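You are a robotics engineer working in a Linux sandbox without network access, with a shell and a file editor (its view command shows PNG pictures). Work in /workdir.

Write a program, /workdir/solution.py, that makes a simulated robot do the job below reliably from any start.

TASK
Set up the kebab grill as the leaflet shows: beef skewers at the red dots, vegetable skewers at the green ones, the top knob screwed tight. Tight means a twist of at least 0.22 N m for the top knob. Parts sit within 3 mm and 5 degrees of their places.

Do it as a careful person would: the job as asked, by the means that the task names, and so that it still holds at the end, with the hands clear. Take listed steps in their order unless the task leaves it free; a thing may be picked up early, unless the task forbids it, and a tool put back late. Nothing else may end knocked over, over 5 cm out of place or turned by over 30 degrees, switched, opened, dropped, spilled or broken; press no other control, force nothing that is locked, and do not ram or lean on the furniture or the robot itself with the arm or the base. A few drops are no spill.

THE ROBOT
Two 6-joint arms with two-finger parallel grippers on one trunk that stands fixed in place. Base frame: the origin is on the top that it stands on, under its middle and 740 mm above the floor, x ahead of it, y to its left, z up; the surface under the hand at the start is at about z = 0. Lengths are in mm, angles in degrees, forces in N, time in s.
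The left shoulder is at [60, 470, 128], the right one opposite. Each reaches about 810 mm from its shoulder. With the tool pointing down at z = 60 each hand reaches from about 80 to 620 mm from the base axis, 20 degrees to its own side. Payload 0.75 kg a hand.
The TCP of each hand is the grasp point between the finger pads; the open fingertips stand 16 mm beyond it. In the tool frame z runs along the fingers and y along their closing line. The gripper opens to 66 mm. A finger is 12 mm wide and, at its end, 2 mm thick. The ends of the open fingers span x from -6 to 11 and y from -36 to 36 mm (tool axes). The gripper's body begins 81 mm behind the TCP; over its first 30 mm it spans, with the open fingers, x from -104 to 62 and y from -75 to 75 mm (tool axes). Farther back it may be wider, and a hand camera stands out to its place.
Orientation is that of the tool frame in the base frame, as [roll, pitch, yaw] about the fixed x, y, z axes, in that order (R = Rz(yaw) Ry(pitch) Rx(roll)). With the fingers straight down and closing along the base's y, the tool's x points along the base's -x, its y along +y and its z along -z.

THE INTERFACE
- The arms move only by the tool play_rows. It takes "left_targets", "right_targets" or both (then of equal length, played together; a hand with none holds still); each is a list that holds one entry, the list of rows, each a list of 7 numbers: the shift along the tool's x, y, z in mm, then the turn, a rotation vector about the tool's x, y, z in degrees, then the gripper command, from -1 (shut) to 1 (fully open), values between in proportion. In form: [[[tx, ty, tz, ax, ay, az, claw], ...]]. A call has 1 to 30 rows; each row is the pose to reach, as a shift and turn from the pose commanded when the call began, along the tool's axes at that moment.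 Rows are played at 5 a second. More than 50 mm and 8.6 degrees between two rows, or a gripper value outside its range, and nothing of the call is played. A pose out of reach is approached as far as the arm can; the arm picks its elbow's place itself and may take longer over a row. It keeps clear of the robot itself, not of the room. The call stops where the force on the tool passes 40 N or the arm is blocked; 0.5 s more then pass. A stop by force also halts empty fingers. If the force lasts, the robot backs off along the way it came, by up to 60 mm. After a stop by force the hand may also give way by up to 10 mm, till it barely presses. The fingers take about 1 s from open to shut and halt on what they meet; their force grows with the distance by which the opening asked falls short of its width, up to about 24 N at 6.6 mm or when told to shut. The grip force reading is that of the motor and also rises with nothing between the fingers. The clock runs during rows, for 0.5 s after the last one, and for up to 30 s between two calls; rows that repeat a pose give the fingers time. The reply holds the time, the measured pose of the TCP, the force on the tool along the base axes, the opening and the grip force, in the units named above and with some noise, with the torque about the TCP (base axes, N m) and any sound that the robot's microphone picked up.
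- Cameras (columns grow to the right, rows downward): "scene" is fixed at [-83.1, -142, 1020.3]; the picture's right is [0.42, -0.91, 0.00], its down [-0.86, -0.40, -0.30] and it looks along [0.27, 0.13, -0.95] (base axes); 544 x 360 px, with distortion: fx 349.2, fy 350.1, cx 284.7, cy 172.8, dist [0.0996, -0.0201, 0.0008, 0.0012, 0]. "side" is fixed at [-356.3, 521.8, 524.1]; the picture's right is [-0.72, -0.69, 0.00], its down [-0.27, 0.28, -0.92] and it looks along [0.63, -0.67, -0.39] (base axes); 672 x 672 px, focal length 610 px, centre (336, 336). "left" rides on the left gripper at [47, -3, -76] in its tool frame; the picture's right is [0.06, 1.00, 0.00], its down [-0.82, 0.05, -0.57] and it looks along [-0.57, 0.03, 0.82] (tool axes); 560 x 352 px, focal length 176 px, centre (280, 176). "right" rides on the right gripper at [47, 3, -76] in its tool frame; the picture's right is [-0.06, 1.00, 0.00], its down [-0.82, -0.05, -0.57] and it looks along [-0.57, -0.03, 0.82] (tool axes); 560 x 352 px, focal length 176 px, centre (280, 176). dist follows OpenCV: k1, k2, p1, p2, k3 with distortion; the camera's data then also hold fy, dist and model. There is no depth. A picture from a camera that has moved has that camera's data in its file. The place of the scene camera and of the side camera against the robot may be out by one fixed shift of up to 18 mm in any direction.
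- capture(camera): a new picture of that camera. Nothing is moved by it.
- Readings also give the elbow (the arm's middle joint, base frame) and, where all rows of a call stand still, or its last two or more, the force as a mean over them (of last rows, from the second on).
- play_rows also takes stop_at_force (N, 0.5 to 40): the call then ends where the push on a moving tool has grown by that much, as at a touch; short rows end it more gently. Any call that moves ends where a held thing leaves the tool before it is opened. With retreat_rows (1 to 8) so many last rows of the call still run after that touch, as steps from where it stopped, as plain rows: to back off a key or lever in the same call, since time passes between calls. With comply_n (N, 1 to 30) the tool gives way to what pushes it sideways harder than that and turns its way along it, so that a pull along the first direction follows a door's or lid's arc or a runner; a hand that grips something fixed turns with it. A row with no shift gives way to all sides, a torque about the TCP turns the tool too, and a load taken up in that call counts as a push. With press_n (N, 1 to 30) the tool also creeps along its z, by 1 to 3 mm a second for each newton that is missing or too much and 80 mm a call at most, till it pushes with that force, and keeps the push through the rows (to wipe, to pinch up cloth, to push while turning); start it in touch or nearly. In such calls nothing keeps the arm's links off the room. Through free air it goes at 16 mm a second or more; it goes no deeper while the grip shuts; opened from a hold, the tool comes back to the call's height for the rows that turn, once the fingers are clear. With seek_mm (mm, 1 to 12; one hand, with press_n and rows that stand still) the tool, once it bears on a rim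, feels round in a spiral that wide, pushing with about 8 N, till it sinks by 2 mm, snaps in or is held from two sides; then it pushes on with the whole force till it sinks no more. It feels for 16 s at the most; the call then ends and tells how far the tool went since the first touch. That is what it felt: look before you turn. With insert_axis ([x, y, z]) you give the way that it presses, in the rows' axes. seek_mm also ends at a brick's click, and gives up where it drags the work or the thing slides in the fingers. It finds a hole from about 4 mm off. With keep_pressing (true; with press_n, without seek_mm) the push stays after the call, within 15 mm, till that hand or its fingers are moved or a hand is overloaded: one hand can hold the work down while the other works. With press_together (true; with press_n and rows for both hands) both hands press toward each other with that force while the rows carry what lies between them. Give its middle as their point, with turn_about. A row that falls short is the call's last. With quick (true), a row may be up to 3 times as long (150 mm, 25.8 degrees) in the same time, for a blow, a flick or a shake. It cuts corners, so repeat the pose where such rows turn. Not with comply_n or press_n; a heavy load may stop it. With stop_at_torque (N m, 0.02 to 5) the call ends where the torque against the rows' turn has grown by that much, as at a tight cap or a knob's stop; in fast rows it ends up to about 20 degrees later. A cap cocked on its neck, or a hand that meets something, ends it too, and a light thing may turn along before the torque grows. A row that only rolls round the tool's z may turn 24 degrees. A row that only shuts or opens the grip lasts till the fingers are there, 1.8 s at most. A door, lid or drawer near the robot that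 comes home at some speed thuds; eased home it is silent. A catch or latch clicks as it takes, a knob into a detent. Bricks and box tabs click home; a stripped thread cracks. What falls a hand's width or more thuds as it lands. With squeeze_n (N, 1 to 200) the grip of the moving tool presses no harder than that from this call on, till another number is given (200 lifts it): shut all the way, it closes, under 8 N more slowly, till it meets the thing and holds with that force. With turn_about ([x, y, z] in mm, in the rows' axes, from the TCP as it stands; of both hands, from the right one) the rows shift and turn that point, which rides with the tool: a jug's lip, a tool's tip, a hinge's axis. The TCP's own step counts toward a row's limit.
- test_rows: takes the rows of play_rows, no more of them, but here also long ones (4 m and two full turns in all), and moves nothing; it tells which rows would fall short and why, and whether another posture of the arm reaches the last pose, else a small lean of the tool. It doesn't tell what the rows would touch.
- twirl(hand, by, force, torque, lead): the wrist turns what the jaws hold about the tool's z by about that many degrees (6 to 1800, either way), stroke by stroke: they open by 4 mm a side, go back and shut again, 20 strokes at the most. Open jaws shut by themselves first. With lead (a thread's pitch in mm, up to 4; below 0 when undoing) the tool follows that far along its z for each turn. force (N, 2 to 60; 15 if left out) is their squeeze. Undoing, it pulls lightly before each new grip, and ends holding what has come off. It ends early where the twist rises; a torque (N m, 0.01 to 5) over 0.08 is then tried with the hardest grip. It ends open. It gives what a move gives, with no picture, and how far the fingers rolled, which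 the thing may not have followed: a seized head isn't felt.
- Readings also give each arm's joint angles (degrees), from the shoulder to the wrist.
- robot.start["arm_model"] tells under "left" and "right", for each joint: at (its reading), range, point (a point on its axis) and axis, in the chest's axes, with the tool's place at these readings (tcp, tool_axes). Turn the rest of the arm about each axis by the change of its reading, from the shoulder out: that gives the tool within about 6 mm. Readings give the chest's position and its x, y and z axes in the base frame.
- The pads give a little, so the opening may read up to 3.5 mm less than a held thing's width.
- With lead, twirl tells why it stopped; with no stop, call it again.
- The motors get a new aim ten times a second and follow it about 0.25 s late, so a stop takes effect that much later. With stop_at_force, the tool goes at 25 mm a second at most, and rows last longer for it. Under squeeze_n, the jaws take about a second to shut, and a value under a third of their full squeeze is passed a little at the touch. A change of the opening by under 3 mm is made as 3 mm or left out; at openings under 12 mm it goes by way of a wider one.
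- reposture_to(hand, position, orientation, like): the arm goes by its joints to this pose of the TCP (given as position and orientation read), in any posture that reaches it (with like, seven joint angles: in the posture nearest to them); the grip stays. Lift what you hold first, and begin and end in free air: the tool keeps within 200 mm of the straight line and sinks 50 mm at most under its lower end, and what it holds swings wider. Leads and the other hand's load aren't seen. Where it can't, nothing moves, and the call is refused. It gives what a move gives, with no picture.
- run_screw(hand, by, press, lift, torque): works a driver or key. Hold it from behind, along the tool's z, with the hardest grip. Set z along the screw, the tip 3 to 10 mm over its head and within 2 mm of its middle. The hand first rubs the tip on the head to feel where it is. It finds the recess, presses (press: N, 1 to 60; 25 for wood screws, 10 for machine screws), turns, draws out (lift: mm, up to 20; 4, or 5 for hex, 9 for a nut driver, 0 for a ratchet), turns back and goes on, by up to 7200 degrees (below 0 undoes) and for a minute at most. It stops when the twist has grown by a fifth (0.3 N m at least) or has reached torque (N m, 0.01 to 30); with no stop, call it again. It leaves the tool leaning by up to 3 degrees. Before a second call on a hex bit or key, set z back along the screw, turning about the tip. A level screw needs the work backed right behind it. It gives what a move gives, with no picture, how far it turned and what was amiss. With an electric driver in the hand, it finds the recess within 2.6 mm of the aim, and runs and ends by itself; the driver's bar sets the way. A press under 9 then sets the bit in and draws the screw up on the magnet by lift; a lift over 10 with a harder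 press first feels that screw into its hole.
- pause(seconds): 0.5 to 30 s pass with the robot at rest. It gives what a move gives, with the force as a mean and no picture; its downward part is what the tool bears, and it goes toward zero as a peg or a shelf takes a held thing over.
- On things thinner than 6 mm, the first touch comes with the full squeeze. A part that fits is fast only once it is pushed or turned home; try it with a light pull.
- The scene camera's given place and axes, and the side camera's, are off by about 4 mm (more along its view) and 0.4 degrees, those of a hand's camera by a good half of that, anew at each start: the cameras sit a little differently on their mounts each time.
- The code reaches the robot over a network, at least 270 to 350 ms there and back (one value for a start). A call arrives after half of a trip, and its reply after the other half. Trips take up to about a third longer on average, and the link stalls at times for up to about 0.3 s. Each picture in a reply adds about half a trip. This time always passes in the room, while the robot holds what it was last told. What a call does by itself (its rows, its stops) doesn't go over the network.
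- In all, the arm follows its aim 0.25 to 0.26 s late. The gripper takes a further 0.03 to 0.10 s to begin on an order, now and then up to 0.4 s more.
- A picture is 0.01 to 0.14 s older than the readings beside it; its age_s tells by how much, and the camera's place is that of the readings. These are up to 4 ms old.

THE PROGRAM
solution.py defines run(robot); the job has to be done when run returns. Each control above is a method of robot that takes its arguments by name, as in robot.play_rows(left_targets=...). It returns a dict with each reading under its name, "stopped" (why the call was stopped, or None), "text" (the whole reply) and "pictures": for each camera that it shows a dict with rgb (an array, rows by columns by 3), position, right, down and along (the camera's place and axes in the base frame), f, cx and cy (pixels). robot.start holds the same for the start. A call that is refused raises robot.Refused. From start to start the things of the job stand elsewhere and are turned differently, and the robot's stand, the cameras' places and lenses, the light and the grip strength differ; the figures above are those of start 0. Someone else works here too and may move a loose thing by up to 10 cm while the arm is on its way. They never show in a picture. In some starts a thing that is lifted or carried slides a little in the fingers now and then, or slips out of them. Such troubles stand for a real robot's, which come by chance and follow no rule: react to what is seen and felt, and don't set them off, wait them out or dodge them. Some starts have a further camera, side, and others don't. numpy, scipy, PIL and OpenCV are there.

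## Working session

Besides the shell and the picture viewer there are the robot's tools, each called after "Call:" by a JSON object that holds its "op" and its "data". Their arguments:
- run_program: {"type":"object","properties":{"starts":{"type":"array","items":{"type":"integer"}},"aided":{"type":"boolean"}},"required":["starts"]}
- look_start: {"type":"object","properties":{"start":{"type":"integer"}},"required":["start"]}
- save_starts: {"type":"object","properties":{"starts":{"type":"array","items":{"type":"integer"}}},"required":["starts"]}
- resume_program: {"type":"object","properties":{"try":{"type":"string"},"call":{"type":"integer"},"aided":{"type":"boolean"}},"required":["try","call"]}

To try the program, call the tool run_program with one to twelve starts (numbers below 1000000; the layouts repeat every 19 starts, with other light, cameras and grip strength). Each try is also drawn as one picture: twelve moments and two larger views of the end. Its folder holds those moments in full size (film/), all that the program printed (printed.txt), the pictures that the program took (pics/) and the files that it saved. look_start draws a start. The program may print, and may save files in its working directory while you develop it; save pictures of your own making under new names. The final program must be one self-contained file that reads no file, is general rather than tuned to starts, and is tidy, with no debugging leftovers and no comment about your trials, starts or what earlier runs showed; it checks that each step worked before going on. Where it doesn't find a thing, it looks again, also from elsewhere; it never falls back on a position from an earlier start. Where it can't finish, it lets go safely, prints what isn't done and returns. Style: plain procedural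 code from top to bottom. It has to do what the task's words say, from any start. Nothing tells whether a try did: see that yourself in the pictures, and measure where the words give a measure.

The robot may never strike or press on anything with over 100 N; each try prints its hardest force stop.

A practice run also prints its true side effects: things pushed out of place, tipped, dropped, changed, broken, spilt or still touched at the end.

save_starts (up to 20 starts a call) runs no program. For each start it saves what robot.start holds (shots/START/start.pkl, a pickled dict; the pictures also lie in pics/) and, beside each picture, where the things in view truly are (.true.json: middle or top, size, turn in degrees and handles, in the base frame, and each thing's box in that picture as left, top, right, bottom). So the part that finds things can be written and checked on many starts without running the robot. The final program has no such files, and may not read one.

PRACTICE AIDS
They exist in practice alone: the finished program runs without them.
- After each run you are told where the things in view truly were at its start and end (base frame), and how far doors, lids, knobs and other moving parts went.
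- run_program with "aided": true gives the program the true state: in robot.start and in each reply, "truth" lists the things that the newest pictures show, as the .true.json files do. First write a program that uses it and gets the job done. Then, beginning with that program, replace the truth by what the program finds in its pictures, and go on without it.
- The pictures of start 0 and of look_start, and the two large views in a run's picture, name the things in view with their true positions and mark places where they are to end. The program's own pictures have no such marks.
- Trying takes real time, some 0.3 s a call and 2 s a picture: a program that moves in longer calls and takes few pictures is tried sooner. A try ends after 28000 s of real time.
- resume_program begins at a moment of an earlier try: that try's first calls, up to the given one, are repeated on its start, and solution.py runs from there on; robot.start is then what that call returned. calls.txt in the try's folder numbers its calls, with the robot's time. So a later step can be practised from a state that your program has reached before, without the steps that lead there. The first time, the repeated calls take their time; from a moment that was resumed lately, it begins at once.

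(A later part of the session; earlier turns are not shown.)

```bash
cd /workdir && sed -n 560,1130p solution.py
```

```text
def miss_at(h, point):
    """How far a point of the tool is from where it was sent."""
    return apply(fk(h, arms[h]["goal"]), point) - apply(arms[h]["T"], point)


def trim_wrist(h, point, gain=0.7):
    """Has the next rows cancel the level miss of a point of the tool, mostly by the wrist, whose joints stick least."""
    arm = arms[h]
    ease = np.array([0.12, 0.05, 0.05, 1, 1, 0.3])
    J = jacobian(h, arm["q"], apply(arm["T"], point))
    J = np.vstack([J[:2], 0.1 * J[2:3], 25 * J[3:]]) * ease
    arm["trim"] = arm["trim"] + gain * ease * np.linalg.solve(J.T @ J + 400 * np.eye(6), J[:2].T @ miss_at(h, point)[:2])


def settle(h, point=(0, 0, 0), within=1.0, tries=5):
    """Repeats the aim with corrections till a point of the tool is where it was sent."""
    arm = arms[h]
    for _ in range(tries):
        miss, lag = miss_at(h, point), arm["goal"] - arm["q"]
        if norm(miss) > 12 or norm(miss[:2]) < within and abs(miss[2]) < 2.5:
            break
        far = np.abs(lag) > rad(0.25)
        if far.any() and (norm(miss[:2]) > 3 or abs(miss[2]) > 2.5):
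            arm["trim"] = np.clip(arm["trim"] + 0.6 * lag * far * (arm["way"] * np.sign(lag) > 0.5), -0.015, 0.015)
            arm["way"] = np.where(far, np.sign(lag), arm["way"])
        else:
            trim_wrist(h, point)
        play(h, [arm["goal"]])


def travel(h, q, margin=20.0, level=False):
    """Moves to the joint angles on a clear path; False if there is none."""
    arm = arms[h]
    if not arm["sure"] or norm(miss_at(h, (0, 0, 0))) > 10:
        renew_aim(h)
    path = level_path(h, fk(h, q), margin) if level else free_path(h, q, margin)
    if path is None:
        return False
    arm["trim"] = np.zeros(6)
    follow(h, path, 0.7 if len(arm["load"]) else 1.0)
    return True


def set_grip(h, opening, rows=1):
    play(h, [arms[h]["goal"]] * rows, opening)


def park(h):
    """Takes the arm to its place of rest; where it must, through the top of the box of unseen things, or first straight up."""
    T, half = slabs["unknown"]
    for margin, sunk, rise in ((25, 0, 0), (12, 0, 0), (12, 40, 0), (12, 80, 0), (12, 999, 0), (8, 999, 40), (4, 999, 40)):
        beware(raised(T, -sunk), half)
        up = line(h, arms[h]["T"], raised(arms[h]["T"], rise))
        if rise and joint_room(h, up).min() > -2:
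            follow(h, up, 0.3)
        parked = np.abs(arms[h]["goal"] - PARK[h]).max() < 0.02 or travel(h, PARK[h], margin)
        beware(T, half)
        if parked:
            return
    trouble("the %s arm has no clear way back" % h)


def look(camera):
    """A new picture with the poses of both hands; in that of a hand its fingers are marked as unseen."""
    view = make_view(bot["robot"].capture(camera=camera)["pictures"][camera])
    view["tools"] = {h: arms[h]["T"] for h in HANDS}
    if camera == "scene":
        view["T"] = bot["scene shift"] @ view["T"]
    else:
        arm = arms[camera]
        view.update(hand=camera, read=ik(camera, view["T"] @ inv(arm["given mount"])))
        place_view(view)
        cover_fingers(view, arm["mount"], arm["opening"])
    return view


def place_view(view):
    arm = arms[view["hand"]]
    view["tool"] = fk(view["hand"], view["read"] + arm["offset"])
    view["T"] = view["tool"] @ arm["mount"]


def viewpoints(h, target, eyes, dip=14.0):
    """Joint angles that put the hand's camera at the eyes, rolled at random, with the target that far above the picture's middle."""
    ahead = unit(target - eyes)
    R = turn(2, bearing(ahead)) @ turn(1, np.arccos(ahead[:, 2])) @ turn(2, dice.uniform(-np.pi, np.pi, len(eyes))) @ turn(0, rad(-dip))
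    return ik(h, frame(eyes, R) @ inv(arms[h]["mount"]))


def peer(h, P, walls, distances, rises, liking=lambda _: 1.0):
    """Takes the hand to where its camera sees the points past the walls, and gives its picture; None if it finds no such place."""
    arm, middle, n = arms[h], P.mean(0), 4000
    far, rise = dice.uniform(*distances, n), rad(dice.uniform(*rises, n))
    ways = polar(np.cos(rise), dice.uniform(-np.pi, np.pi, n), np.sin(rise))
    qs = viewpoints(h, middle, middle + far[:, None] * ways, dice.uniform(-25, 20, n))
    keep = np.flatnonzero(joint_room(h, qs) > 3)[:900]
    qs, far, ways, blank = qs[keep], far[keep], ways[keep], arm["blank"]
    cameras, walls = fk(h, qs) @ arm["mount"], np.vstack([walls, arm_posts(OTHER[h])])
    seen = sample(blank["open"], project(blank, apply(inv(cameras), P), np.eye(4))) > 0.99
    seen = np.array([(row & unblocked(T[:3, 3], P, walls)).mean() for row, T in zip(seen, cameras)])
    worth = seen ** 4 * liking(ways) / far / (1 + 0.05 * np.abs(qs - arm["q"]).sum(1))
    if arm["opening"] < FULL - 4 and clearance(h, arm["q"], hand_balls(FULL))[0] > 5:
        set_grip(h, FULL)
    best = np.argsort(-worth)
    best = best[(seen[best] > 0.6) & (worth[best] > 0)]
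    for k in best[clearance(h, qs[best]) > 22][:3]:
        if travel(h, qs[k]):
            return look(h)
    return None


def wake(robot):
    bot.update({"robot": robot, "scene shift": np.eye(4), "busy": None})
    cv2.setNumThreads(1)
    for h, arm in arms.items():
        blank = make_view(robot.start["pictures"][h])
        mount = inv(read_pose(robot.start, h)) @ blank["T"]
        cover_fingers(blank, mount, FULL - 6)
        blank["open"] = cv2.erode(blank["open"], np.ones((15, 15)), borderValue=0)
        del blank["rgb"]
        arm.update({"blank": blank, "given mount": mount, "mount": mount, "offset": np.zeros(6), "load": NOTHING, "grip": 1.0})
    note_reply(robot.start)
    for h in HANDS:
        forget_aim(h)


# ---------------------------------------------------------------- the base, and setting the arms right against it

PLATE, RIM, DOTS, PEGS, POST_TOP, STUD_TOP = 45.0, 101.0, 93.9, 60.0, 220.0, 254.0
grill = {"T": np.eye(4), "on": {"post": [[0, 0, 12, 0, POST_TOP]]}}


def base_edges(T, dots=True):
    eye = T[:3, 3]
    edges = [ring(RIM + 0.2, PLATE, 90, LIGHT, side=1, eye=eye), ring(RIM - 0.3, PLATE, 90, 0.7 * COOL + 0.6 * LIGHT, side=-1, eye=eye)]
    if len(grill["on"]) == 1:
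        edges += [flanks(12, 60, 205, 12, eye), ring(12, PLATE, 16, side=1, eye=eye)]
    if dots:
        edges += [ring(5.4, PLATE, 14, RED * (1.5 if k % 2 else -1.5), polar(DOTS, k * np.pi / 3)) for k in range(6)]
    edges = np.vstack(edges)
    return edges[unblocked(eye, edges[:, :3], np.vstack(list(grill["on"].values())) - [0, 0, 0.2, 0, 0])]


def dot_angle(view, T):
    """How far the green dots are turned from the base's x axis."""
    a = rad(np.arange(360))
    uv = project(view, polar(np.array([[DOTS - 2], [DOTS], [DOTS + 2]]), a, PLATE), T)
    seen = sample(view["open"], uv) > 0.99
    red = sample(view["rgb"], uv) @ RED
    red = np.clip((red - np.median(red[seen] if seen.any() else 0)) * seen, -25, 25).sum(0).reshape(3, 120).sum(0)
    return wrap(rad(np.argmax(ndimage.uniform_filter1d(np.roll(red, 60) - red, 6, mode="wrap"))), rad(120))


def sight_base(view, guess, rough):
    """The camera's pose against the base and how sure it is, from one picture; None if the base isn't seen."""
    start, middle, best = inv(guess) @ view["T"], np.array([0, 0, PLATE]), (0.55, None)
    spread = [15, 15, 15, 0.08, 0.08, 0.08]
    for roll in rad([0, -4, 4, -8, 8] if rough else [0]):
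        T = start
        if rough:
            T = T @ nudge(np.r_[0, 0, 0, roll * unit(apply(inv(T), middle))])
            T = T @ nudge(np.r_[0, 0, 0, swing(view, T, middle, best_shift(view, T, base_edges(T, False), 36)[0])])
            T = T @ nudge(fit([(view, lambda x: T @ nudge(x), lambda C: base_edges(C, False))], np.zeros(6), spread, (8, 6, 4, 3, 2))[0])
            T = frame(R=turn(2, -dot_angle(view, T))) @ T
        x, H, share, _ = fit([(view, lambda x: T @ nudge(x), base_edges)], np.zeros(6), spread)
        if share > best[0]:
            doubt = 2 * np.linalg.inv(H + np.diag(np.power(spread, -2.0))) + np.diag([0.09] * 3 + [2e-6] * 3)
            best = (share, (T @ nudge(x), np.linalg.inv(np.linalg.cholesky(doubt))))
        if share > 0.75:
            break
    return best[1]


def correct_arm(h, offset, mount):
    arms[h].update(goal=arms[h]["goal"] + offset - arms[h]["offset"], offset=offset, mount=mount)
    note_reply(bot["reply"])


def solve_arms(views, guess):
    """Joint offsets, camera mounts and the base's place that fit all sights of the base; returns the misfit of each."""
    spread = np.r_[25, 25, 3, 2.0, np.tile(np.r_[rad([1.5, 0.5, 0.6, 3, 3, 3]), 2, 2, 2, rad([0.25] * 3)], 2)]

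    def unpack(u):
        x = u * spread
        return guess @ nudge(np.r_[x[:3], 0, 0, x[3]]), {
            h: (p[:6], arms[h]["given mount"] @ nudge(p[6:])) for h, p in zip(HANDS, x[4:].reshape(2, 12))}

    def misfit(u):
        B, own = unpack(u)
        E = np.array([inv(B @ v["sight"][0]) @ fk(v["hand"], v["read"] + own[v["hand"]][0]) @ own[v["hand"]][1] for v in views])
        return np.einsum("kij,kj->ki", np.array([v["sight"][1] for v in views]), np.c_[E[:, :3, 3], rotvec(E[:, :3, :3])])

    u = least_squares(lambda u: np.r_[misfit(u).ravel(), u], np.zeros(28), max_nfev=8).x
    u = least_squares(lambda u: np.r_[misfit(u).ravel(), u], u, loss="soft_l1", f_scale=2, max_nfev=12).x
    grill["T"], own = unpack(u)
    for h in HANDS:
        correct_arm(h, *own[h])
    for view in views:
        place_view(view)
    return np.sqrt((misfit(u) ** 2).mean(1))


def mark_base(room=0.0):
    rows = np.array([[0, 0, 103, 0, PLATE], [0, 0, 4, 0, STUD_TOP]] + [[*polar(PEGS, k * np.pi / 3)[:2], 4, 0, PLATE + 13] for k in range(6)], float)
    for name, group in [("base", rows), *grill["on"].items()]:
        group = np.array(group, float)
        posts[name] = np.c_[apply(grill["T"], group[:, :3] * [1, 1, 0])[:, :2], group[:, 2] + room, group[:, 3:] + grill["T"][2, 3]]


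def calibrate(count=7):
    """Looks at the base from many sides with both hands, to learn where the hands truly are; None if the base doesn't stay put."""
    views, guess = [], grill["T"]
    for h in HANDS:
        taken, misses = [], 0
        while len(taken) < count and misses < 4:
            sure = len(taken) >= 3
            middle = apply(grill["T"], [0, 0, PLATE + 25])
            eyes = middle + polar(dice.uniform(50, 230, 400), dice.uniform(-np.pi, np.pi, 400), dice.uniform(130 if sure else 230, 330, 400))
            qs = viewpoints(h, middle, eyes)
            qs = qs[clearance(h, qs) > (28 if sure else 36)]
            novelty = norm((qs[:, None] - np.array(taken or [arms[h]["q"]])) * [2, 1.5, 1.5, 1, 1.5, 0.5], axis=-1).min(1)
            misses += 1
            if not len(qs) or not travel(h, qs[np.argmax(novelty) if taken else np.argmin(novelty)], 24 if sure else 30):
                continue
            view = look(h)
            view["sight"] = sight_base(view, grill["T"], True)
            if view["sight"] is None:
                continue
            off = norm((view["T"] @ inv(view["sight"][0]))[:3, 3] - grill["T"][:3, 3])
            if off > (90, 70, 45, 30)[min(len(taken), 3)]:
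                break
            misses -= 1
            taken.append(arms[h]["q"])
            views.append(view)
            solve_arms(views, guess)
            mark_base(0 if len(views) > 2 else 15)
        park(h)
        at = spot_base(add_shades(look("scene")))
        if len(taken) < 5 or at is None or norm((at - guess[:3, 3])[:2]) > 8:
            return None
    for view in views:
        view["sight"] = sight_base(view, grill["T"], False) or view["sight"]
    misfit = solve_arms(views, guess)
    mark_base()
    return views if np.median(misfit) < 3 else None


# ---------------------------------------------------------------- the parts and how they look

SKEWERS = ("beef skewer", "vegetable skewer")
SHAPES = {"collar": [[28, 0, 10], [20, 0, 20]], "guard": [[23, 0, 164]], "cup": [[26, 0, 13], [10, 0, 42]],
          "star": [[73, 0, 4], [13, 0, 16]], "knob": [[17, 0, 22]], **{k: [[2, 0, 30], [19, 30, 150], [5, 150, 190]] for k in SKEWERS}}
PIECES = {SKEWERS[0]: ((40, 62), (69, 91), (98, 120), (127, 149)), SKEWERS[1]: ((40, 58), (76, 99), (116, 140))}
IN_RACK = 12.0
parts = []


def outline(edges, eye):
    """The edges that lie on the outline of a convex body."""
    normal = unit(np.cross(edges[:, 3:6], edges[:, :3] - eye))
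    normal *= np.where((normal * edges[:, 6:9]).sum(1) < 0, -1, 1)[:, None]
    return edges[((normal @ edges[:, :3].T).max(1) - (normal * edges[:, :3]).sum(1)) < 0.15]


def part_edges(kind, T):
    """The edges of a part that a camera at T in its frame can see."""
    eye, solid = T[:3, 3], [[0, 0, 0.1, 0, 0.1]]
    above = eye[2] > 13 + 0.4 * norm(eye[:2])
    if kind == "collar":
        edges = [ring(27.9, 10.7, 48), ring(18.1, 21, 32), ring(12.3, 21, 28), ring(28, -0.5, 48, side=int(above), eye=eye),
                 ring(12.3, 0, 28), flanks(28, 2, 8, 3, eye), flanks(20.2, 12, 17, 4, eye)]
        solid = [[0, 0, 19, 0.1, 19], [0, 0, 27, 1, 10]]
    elif kind == "guard":
        edges = [flanks(22.4, 152, 162, 4, eye), flanks(22.5, 4, 145, 18, eye)]
        edges += [ring(22.5, z, 36, side=1, eye=eye) for z in (0, 13.5, 56.5, 104, 150.5)]
        if eye[2] > 164 + 0.2 * norm(eye[:2]):
            edges += [ring(22.4, 164, 44), ring(20.8, 164, 44)] + [ring(22.2, z, 36, side=-1, eye=eye) for z in (60, 108.2)]
        else:
            edges += [ring(22.5, z, 36, side=1, eye=eye) for z in (60, 107.5, 164)]
    elif kind == "cup":
        edges = [ring(26.2, 13.5, 44), ring(9.2, 42, 28), ring(4.8, 42, 20), flanks(10, 15, 38, 5 if above else 9, eye)]
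        edges += [ring(24.6, 13.5, 52), ring(20.4, 2.6, 44, side=-1, eye=eye)] if above else [ring(21.5, 0, 40), ring(3.7, 0, 14)]
        solid = [[0, 0, 9, 0.5, 41]] + [[0, 0, 20.5, 0.5, 13], [0, 0, 23.5, 7, 13]] * (not above)
    elif kind == "star":
        edges = [ring(12.7, 16, 24), ring(4.6, 16, 12)]
        for a in np.arange(6) * np.pi / 3:
            edges += [ring(12.2, 3.4, 12, at=polar(PEGS, a)[:2]), ring(9.2, 3.4, 12, at=polar(PEGS, a)[:2])]
            edges += [[np.r_[polar(r, a, 3.6) + polar(3.7, a + s), polar(1, a), polar(1, a + s), 0, 0, 0]]
                      for r in (20, 28, 36, 44) for s in (-np.pi / 2, np.pi / 2)]
        solid = [[0, 0, 12, 0, 15]]
    elif kind == "knob":
        hull = [ring(r, z, 50, -LIGHT) for r, z in ((13.2, 21.4), (16.3, 15.8), (16.3, 6.1), (8, 0))]
        edges = [outline(np.vstack(hull + [flanks(16.3, 8, 14, 3, eye, -LIGHT)]), eye)]
        edges += [ring(13.2, 21.4, 40)] if above else [ring(4, 0, 16), ring(8, 0, 16)] if eye[2] < -40 else []
    else:
        colour = RED if kind == SKEWERS[0] else -RED
        hull = [ring(r, z, 24, colour) for r, z in ((2, 190), (4.7, 183.5), (4.7, 156.5), (3.4, 154.5))]
        edges = [outline(np.vstack(hull + [flanks(4.7, 159, 181, 8, eye, colour)]), eye)]
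    edges = np.vstack(edges)
    return edges[unblocked(eye, edges[:, :3], solid)]


def edge_scores(view, edges, poses):
    """How well the picture shows the edges, for each of their poses against the camera."""
    if "slope" not in view:
        smooth = cv2.GaussianBlur(view["rgb"], (0, 0), 1.0)
        view["slope"] = [cv2.Sobel(smooth, -1, *d) / -8 for d in ((1, 0), (0, 1))]
    edges, scores = np.float32(edges), []
    coloured = edges[:, 9:].any(1)
    for T in np.array_split(np.float32(poses), 1 + len(poses) * len(edges) // 30000):
        (x, y, z), tangent, outward = (np.moveaxis(T[:, :3, :3] @ edges[:, k:k + 3].T + (k == 0) * T[:, :3, 3:], 1, 0) for k in (0, 3, 6))
        x, y = x / np.maximum(z, 1), y / np.maximum(z, 1)
        ax, ay = tangent[0] - x * tangent[2], tangent[1] - y * tangent[2]
        scale = np.copysign(1 / (np.hypot(ax, ay) + 1e-6), (outward[0] - x * outward[2]) * ay - (outward[1] - y * outward[2]) * ax)
        ax, ay = (ax * scale)[..., None], (ay * scale)[..., None]
        uv = np.stack([x, y], -1) * np.float32(view["f"]) + np.float32(view["c"])
        gx, gy = (sample(g, uv) for g in view["slope"])
        fall, stray = gx * ay - gy * ax, gx * ax + gy * ay
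        size, noise, tint = (np.einsum("...i,...i", a, b) for a, b in ((fall, fall), (stray, stray), (fall, edges[:, 9:])))
        s = np.where(coloured, tint, np.sqrt(size) / 1.7) - np.sqrt(noise) / 1.7
        seen = sample(view["open"], uv) > 0.99
        scores.append((seen * s / (np.abs(s) + 2)).sum(1) / np.maximum(seen.sum(1), 0.6 * len(edges) + 1))
    return np.concatenate(scores)


def walls_round(T):
    """The upright cylinders that may hide a part at this pose."""
    rows = np.vstack([group for group in posts.values()]).astype(float)
    return rows[(norm(rows[:, :2] - T[:2, 3], axis=1) > 25) & (rows[:, 4] > T[2, 3] + 3)]


def best_fit(views, model, poses, score, cost, middle, spread, tries):
    """Refines the best-scoring poses of a part about a point of its axis; returns the winner and the share of its edges that agree."""
    probes = apply(poses, middle * UP + 25 * np.vstack([np.eye(3), -np.eye(3)]))
    apart = norm(probes[0].mean(0) - views[0]["T"][:3, 3]) / 55
    score, best = score - cost, (0.0, poses[np.argmin(cost)], 0.0)
    for _ in range(tries):
        k = np.argmax(score)
        pivot, doubt = spread(poses[k])
        P = frame(probes[k].mean(0), pivot)
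        rest = inv(poses[k]) @ P
        shots = [(v, lambda u, v=v: rest @ inv(P @ nudge(u)) @ v["T"], lambda C, v=v: model(v, C)) for v in views]
        u, _, share, count = fit(shots, np.zeros(6), doubt)
        if share * count >= 12 and share - 2 * cost[k] > best[0]:
            best = share - 2 * cost[k], P @ nudge(u) @ inv(rest), share
        score[norm(probes - probes[k], axis=-1).max(1) < apart] = -9
    return best[1:]


def upright(T):
    return T[2, 2] > 0.99


def shifted(T, reach, step):
    """The pose moved to each point of a level grid."""
    shifts = np.arange(-(reach // step), reach // step + 1) * step
    return frame(np.stack(np.meshgrid(shifts, shifts, 0.0), -1).reshape(-1, 3) + T[:3, 3], T[:3, :3])


def locate(views, kind, starts, reach, rise=0.2, tries=4, lean=1e-4):
    """Looks for a part within reach of one or more supposed poses; returns its pose and the share of its edges that agree."""
    starts, middle = starts.reshape(-1, 4, 4), 172 if kind in SKEWERS else SHAPES[kind][-1][2] / 2
    if kind == "star":
        starts = (starts[:, None] @ frame(R=turn(2, rad(np.arange(-30, 30, 3) if reach > 9 else np.arange(-14, 15, 2))))).reshape(-1, 4, 4)
    walls = walls_round(starts[0])

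    def model(view, C):
        edges = part_edges(kind, C)
        return edges[unblocked(view["T"][:3, 3], apply(view["T"] @ inv(C), edges[:, :3]), walls)]

    def spread(T):
        tilt = lean if upright(T) else 0.01 if kind in SKEWERS else 0.04
        return np.eye(3), [3, 3, rise if upright(T) else 2, tilt, tilt, 1e-4 if upright(T) and kind != "star" else 0.06]

    step = min(norm(v["T"][:3, 3] - apply(starts[0], [0, 0, SHAPES[kind][-1][2]])) for v in views) / 100
    poses = np.array([shifted(T, reach, step) for T in starts])
    score = [np.mean([edge_scores(v, model(v, inv(T) @ v["T"]), inv(v["T"]) @ grid) for v in views], 0) for T, grid in zip(starts, poses)]
    cost = 0.014 / max(reach, 14) * norm(poses[..., :3, 3] - starts[:, None, :3, 3], axis=-1)
    return best_fit(views, model, poses.reshape(-1, 4, 4), np.ravel(score), cost.ravel(), middle, spread, tries)


def food_scores(view, kind, poses):
    """How well the red or green pieces in the picture suit a skewer at each of the poses."""
    u, z = np.meshgrid(np.arange(-20, 21, 2.5), np.arange(10.5, 150, 2.5))
    inside = np.any([(z > a) & (z < b) for a, b in PIECES[kind]], 0)
    weight = (np.where(inside, np.cos(u * np.pi / 25), -0.6 * (np.abs(u) < 11)) * (175 - z)).ravel()
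    image, scores = np.dstack([food_map(view, kind), view["open"]]), []
    for T in np.array_split(poses, 1 + len(poses) // 200):
        food, seen = np.moveaxis(sample(image, beside(view, T, u, z)), -1, 0)
        scores.append(food @ weight / np.maximum(seen @ np.maximum(weight, 0), 0.4 * np.maximum(weight, 0).sum()))
    return np.concatenate(scores)


def food_map(view, kind):
    r, g, b = np.moveaxis(np.log(view["rgb"] + 6), -1, 0)
    tint = np.minimum(r - g, r - 2 * g + b) if kind == SKEWERS[0] else 1.5 * np.minimum(g - r, g - b)
    return np.clip((tint - 0.15) / 0.3, 0, 1) * view["open"]


def beside(view, poses, u, z):
    """Picture places of points beside the axes of the poses, in planes that face the camera."""
    axis = poses[:, None, :3, 2]
    side = unit(np.cross(axis, view["T"][:3, 3] - poses[:, None, :3, 3]))
    return project(view, poses[:, None, :3, 3] + u.reshape(-1, 1) * side + z.reshape(-1, 1) * axis)


def rod_scores(view, poses):
    """How well the bare end of a skewer stands out at each of the poses."""
    u, z = np.meshgrid([-2.8, 0, 2.8], np.arange(6, 32, 1.5))
    left, rod, right = np.moveaxis(sample(view["rgb"], beside(view, poses, u, z)).reshape(len(poses), -1, 3, 3), 2, 0)
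    return norm(np.median(2 * rod - left - right, 1), axis=-1) - norm(np.median(left - right, 1), axis=-1)


def part_balls(kind):
    """Balls (x, y, z, radius) that fill a part."""
    rows = []
    for r, foot, top in SHAPES[kind]:
        size = min(r, max((top - foot) / 2, 4))
        heights = np.linspace(foot + size, top - size, min(int((top - foot) / size), 7)) if top - foot > 2.5 * size else [(foot + top) / 2]
        n = min(int(np.ceil(2 * np.pi * (r - size) / size)), 18)
        rows += [[*p, size] for z in heights for p in polar(r - size, np.linspace(0, 2 * np.pi, max(n, 1), endpoint=False), z)]
    return np.array(rows)


def mark_part(part):
    T = part["T"]
    if upright(T):
        posts[part["name"]] = np.array([[*T[:2, 3], r, T[2, 3] + foot, T[2, 3] + top] for r, foot, top in SHAPES[part["kind"]]])
    else:
        balls = part_balls(part["kind"])
        posts[part["name"]] = np.array([[x, y, r, z - r, z + r] for (x, y, z), r in zip(apply(T, balls[:, :3]), balls[:, 3])])


def add_part(kind, T):
    name = "%s %d" % (kind, 1 + sum(p["kind"] == kind for p in parts))
    parts.append({"kind": kind, "jaws": GRASPS[kind][2:4], "name": name, "T": T, "placed": False, "touches": 0})
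    mark_part(parts[-1])
    return parts[-1]


# ---------------------------------------------------------------- survey of the table from above

CELL = 2.5
GRID = np.stack(np.meshgrid(np.arange(-100, 760, CELL), np.arange(-560, 560, CELL), [0.0], indexing="ij"), -1)[:, :, 0]
PATCH = np.stack(np.meshgrid(*[np.arange(-50, 51) * CELL] * 2, indexing="ij"), -1)
RACK = np.array([[i * 62.0, j * 62.0, 0] for i in (-1, 0, 1) for j in (-0.5, 0.5)])


def add_shades(view):
    """Adds maps of how grey, light, red and green each pixel is against the wood of the table."""
    logs = np.log(view["rgb"] + 6)
    warm, plum, light = logs @ [1, 0, -1], logs @ [1, -2, 1], logs.mean(-1)
    table = GRID[(GRID[..., 0] > 0) & (GRID[..., 0] < 560) & (np.abs(GRID[..., 1]) < 400)][::7]
    uv = project(view, table)
    wood = sample(np.dstack([warm, plum, light]).astype(np.float32), uv[sample(view["open"], uv) > 0.99])
    wood = np.median(wood[wood[:, 0] >= np.percentile(wood[:, 0], 45)], 0)
    view["shades"] = np.dstack([np.clip((wood[0] - warm - 0.04) / 0.28, 0, 1), np.clip(light - wood[2], -1, 1),
                                np.clip((plum - wood[1] - 0.15) / 0.4, 0, 1), np.clip((wood[1] - plum - 0.15) / 0.3, 0, 1)]).astype(np.float32)
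    return view


def from_above(view, z):
    return sample(view["shades"], project(view, GRID + [0, 0, z]))


def band(r0, r1, at=(0, 0)):
    r = norm(PATCH - at, axis=-1)
    return np.clip(np.minimum(r - r0 if r0 else CELL, r1 - r) / CELL + 0.5, 0, 1)


def mean_in(image, mask):
    return cv2.filter2D(image, -1, (mask / mask.sum()).astype(np.float32), borderType=cv2.BORDER_REPLICATE)


def peaks(score, least, apart, count):
    """Places and heights of the best peaks of a score map."""
    score, found = score.copy(), []
    while len(found) < count and score.max() > least:
        at = GRID.reshape(-1, 3)[np.argmax(score)]
        found.append((at, float(score.max())))
        score[norm(GRID - at, axis=-1) < apart] = -9
    return found


def spot_base(view):
    top = from_above(view, PLATE)
    both = top[..., 0] + top[..., 1]
    found = peaks(np.minimum(mean_in(top[..., 0], band(60, 97)), mean_in(both, band(85, 99)) - mean_in(both, band(104, 116))), 0.45, 200, 1)
    return found[0][0] if found else None


def star_mask(yaw, grow):
    mask = band(0, 12 + grow)
    for a in yaw + np.arange(6) * np.pi / 3:
        along, across = PATCH @ [np.cos(a), np.sin(a)], PATCH @ [-np.sin(a), np.cos(a)]
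        spoke = np.clip((2.5 + grow - np.abs(across)) / CELL + 0.5, 0, 1) * (along > 0) * (along < PEGS - 9)
        mask = np.maximum.reduce([mask, spoke, band(max(8 - grow, 0), 11 + grow, polar(PEGS, a)[:2])])
    return mask


def ring_score(view, r, z):
    """How well the picture's edges run round a level circle about each place."""
    top = cv2.GaussianBlur(sample(view["rgb"], project(view, GRID + [0, 0, z])), (0, 0), 0.6)
    slope = ((cv2.Sobel(top, -1, 0, 1) + 1j * cv2.Sobel(top, -1, 1, 0)) ** 2).mean(-1) / 64
    slope /= np.abs(slope) + 9
    kernel = band(r - 2.5, r + 2.5)
    kernel = kernel * np.exp(2j * bearing(PATCH)) / kernel.sum()
    return sum(cv2.filter2D(np.float32(f(slope)), -1, np.float32(f(kernel))) for f in (np.real, np.imag))


def part_scores(view):
    """For each kind of part, how well it would explain the picture at each place, and how much this picture counts there."""
    grey, light = np.moveaxis(from_above(view, 12)[..., :2], -1, 0)
    body, hole, round_it = mean_in(grey, band(15, 25)), mean_in(grey, band(0, 8)), mean_in(grey, band(31, 40))
    scores = {"cup": np.minimum(body, hole + 0.1) - round_it,
              "collar": body - round_it - 0.8 * hole + 0.4 * mean_in(light, band(15, 25)),
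              "knob": np.minimum(mean_in(grey, band(0, 14)) - mean_in(grey, band(21, 29)), -1.3 * mean_in(light, band(0, 6))),
              "guard": ring_score(view, 22, 164)}
    grey = from_above(view, 4)[..., 0]
    scores["star"] = np.max([mean_in(grey, star_mask(a, 0)) - 1.5 * mean_in(grey, band(0, 82) * (1 - star_mask(a, 5)))
                             for a in rad(np.arange(0, 60, 5))], 0)
    eye = view["T"][:3, 3]
    steep = np.float32((eye[2] / norm(GRID - eye, axis=-1)) ** 4)
    return {kind: (score, steep * sample(view["open"], project(view, GRID + [0, 0, SHAPES[kind][0][2]]))) for kind, score in scores.items()}


def skewer_scores(views):
    """How well a beef or a vegetable skewer, standing at each place, would explain the pictures."""
    sums = 0
    for view in views:
        weight = view["open"][..., None] * (1 if "hand" in view else 1 + len(views) / 6)
        image = np.dstack([add_shades(dict(view))["shades"][..., 2:] * weight, weight])
        sums = sums + np.mean([sample(image, project(view, GRID + [0, 0, z])) for z in np.arange(50, 195, 12)], 0)
    return sums[..., :2] / (sums[..., 2:] + 0.2)


def spot_rack(food, slots, old, reach):
    """The rack's pose, within reach of an old one, at which skewers in those slots explain the map of food; None if there is none."""
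    food = food.max(-1) * (norm((GRID - grill["T"][:3, 3])[..., :2], axis=-1) > RIM)
    food = mean_in(food, band(0, 6)) - 0.7 * mean_in(food, band(22, 34))
    yaws = rad(np.arange(-90, 90, 3))
    turns = turn(2, yaws) @ old[:3, :3]
    racks = np.array([mean_in(food, sum(band(0, 3, p[:2]) for p in slots @ R.T)) for R in turns]) - 0.02 * np.abs(yaws)[:, None, None]
    away = norm(GRID - old[:3, 3], axis=-1) / reach
    racks = (racks - 0.04 * away) * (away < 1)
    found = peaks(racks.max(0), 0.1, 200, 1)
    return frame(found[0][0], turns[np.argmax(racks.max((1, 2)))]) if found else None


def spot_leaflet(view):
    """The middle of the leaflet's foot, with x into the leaflet, and the foot's length; None if it isn't seen."""
    top = from_above(view, 5)
    paper = (cv2.GaussianBlur(top[..., 0], (0, 0), 1) > 0.4) & (GRID[..., 0] > 380) & (GRID[..., 0] < 680)
    paper |= (top[..., 2:].max(-1) > 0.2) | (top[..., 1] < -0.5)
    paper = ndimage.binary_opening(ndimage.binary_fill_holes(paper & (GRID[..., 0] > 380)), np.ones((27, 45)))
    labels, n = ndimage.label(paper & (np.abs(GRID[..., 1]) < 480))
    if not n:
        return None
    paper = labels == 1 + np.argmax(np.bincount(labels.ravel())[1:])
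    columns = np.flatnonzero(paper.any(0))
    foot = GRID[paper.argmax(0)[columns], columns]
    foot = foot[foot[:, 0] < np.percentile(foot[:, 0], 20) + 25]
    slope, x = np.polyfit(foot[:, 1], foot[:, 0], 1)
    y = (foot[0, 1] + foot[-1, 1]) / 2
    return frame([x + slope * y, y, 0], turn(2, -np.arctan(slope))), foot[-1, 1] - foot[0, 1]


def best_views(views, kind, T, count=2):
    """The hand pictures that show a place best."""
    top = SHAPES[kind][-1][2]
    P = apply(T, np.r_[polar(SHAPES[kind][-1][0], np.arange(6.0), top), [[0, 0, top / 2]]])
```

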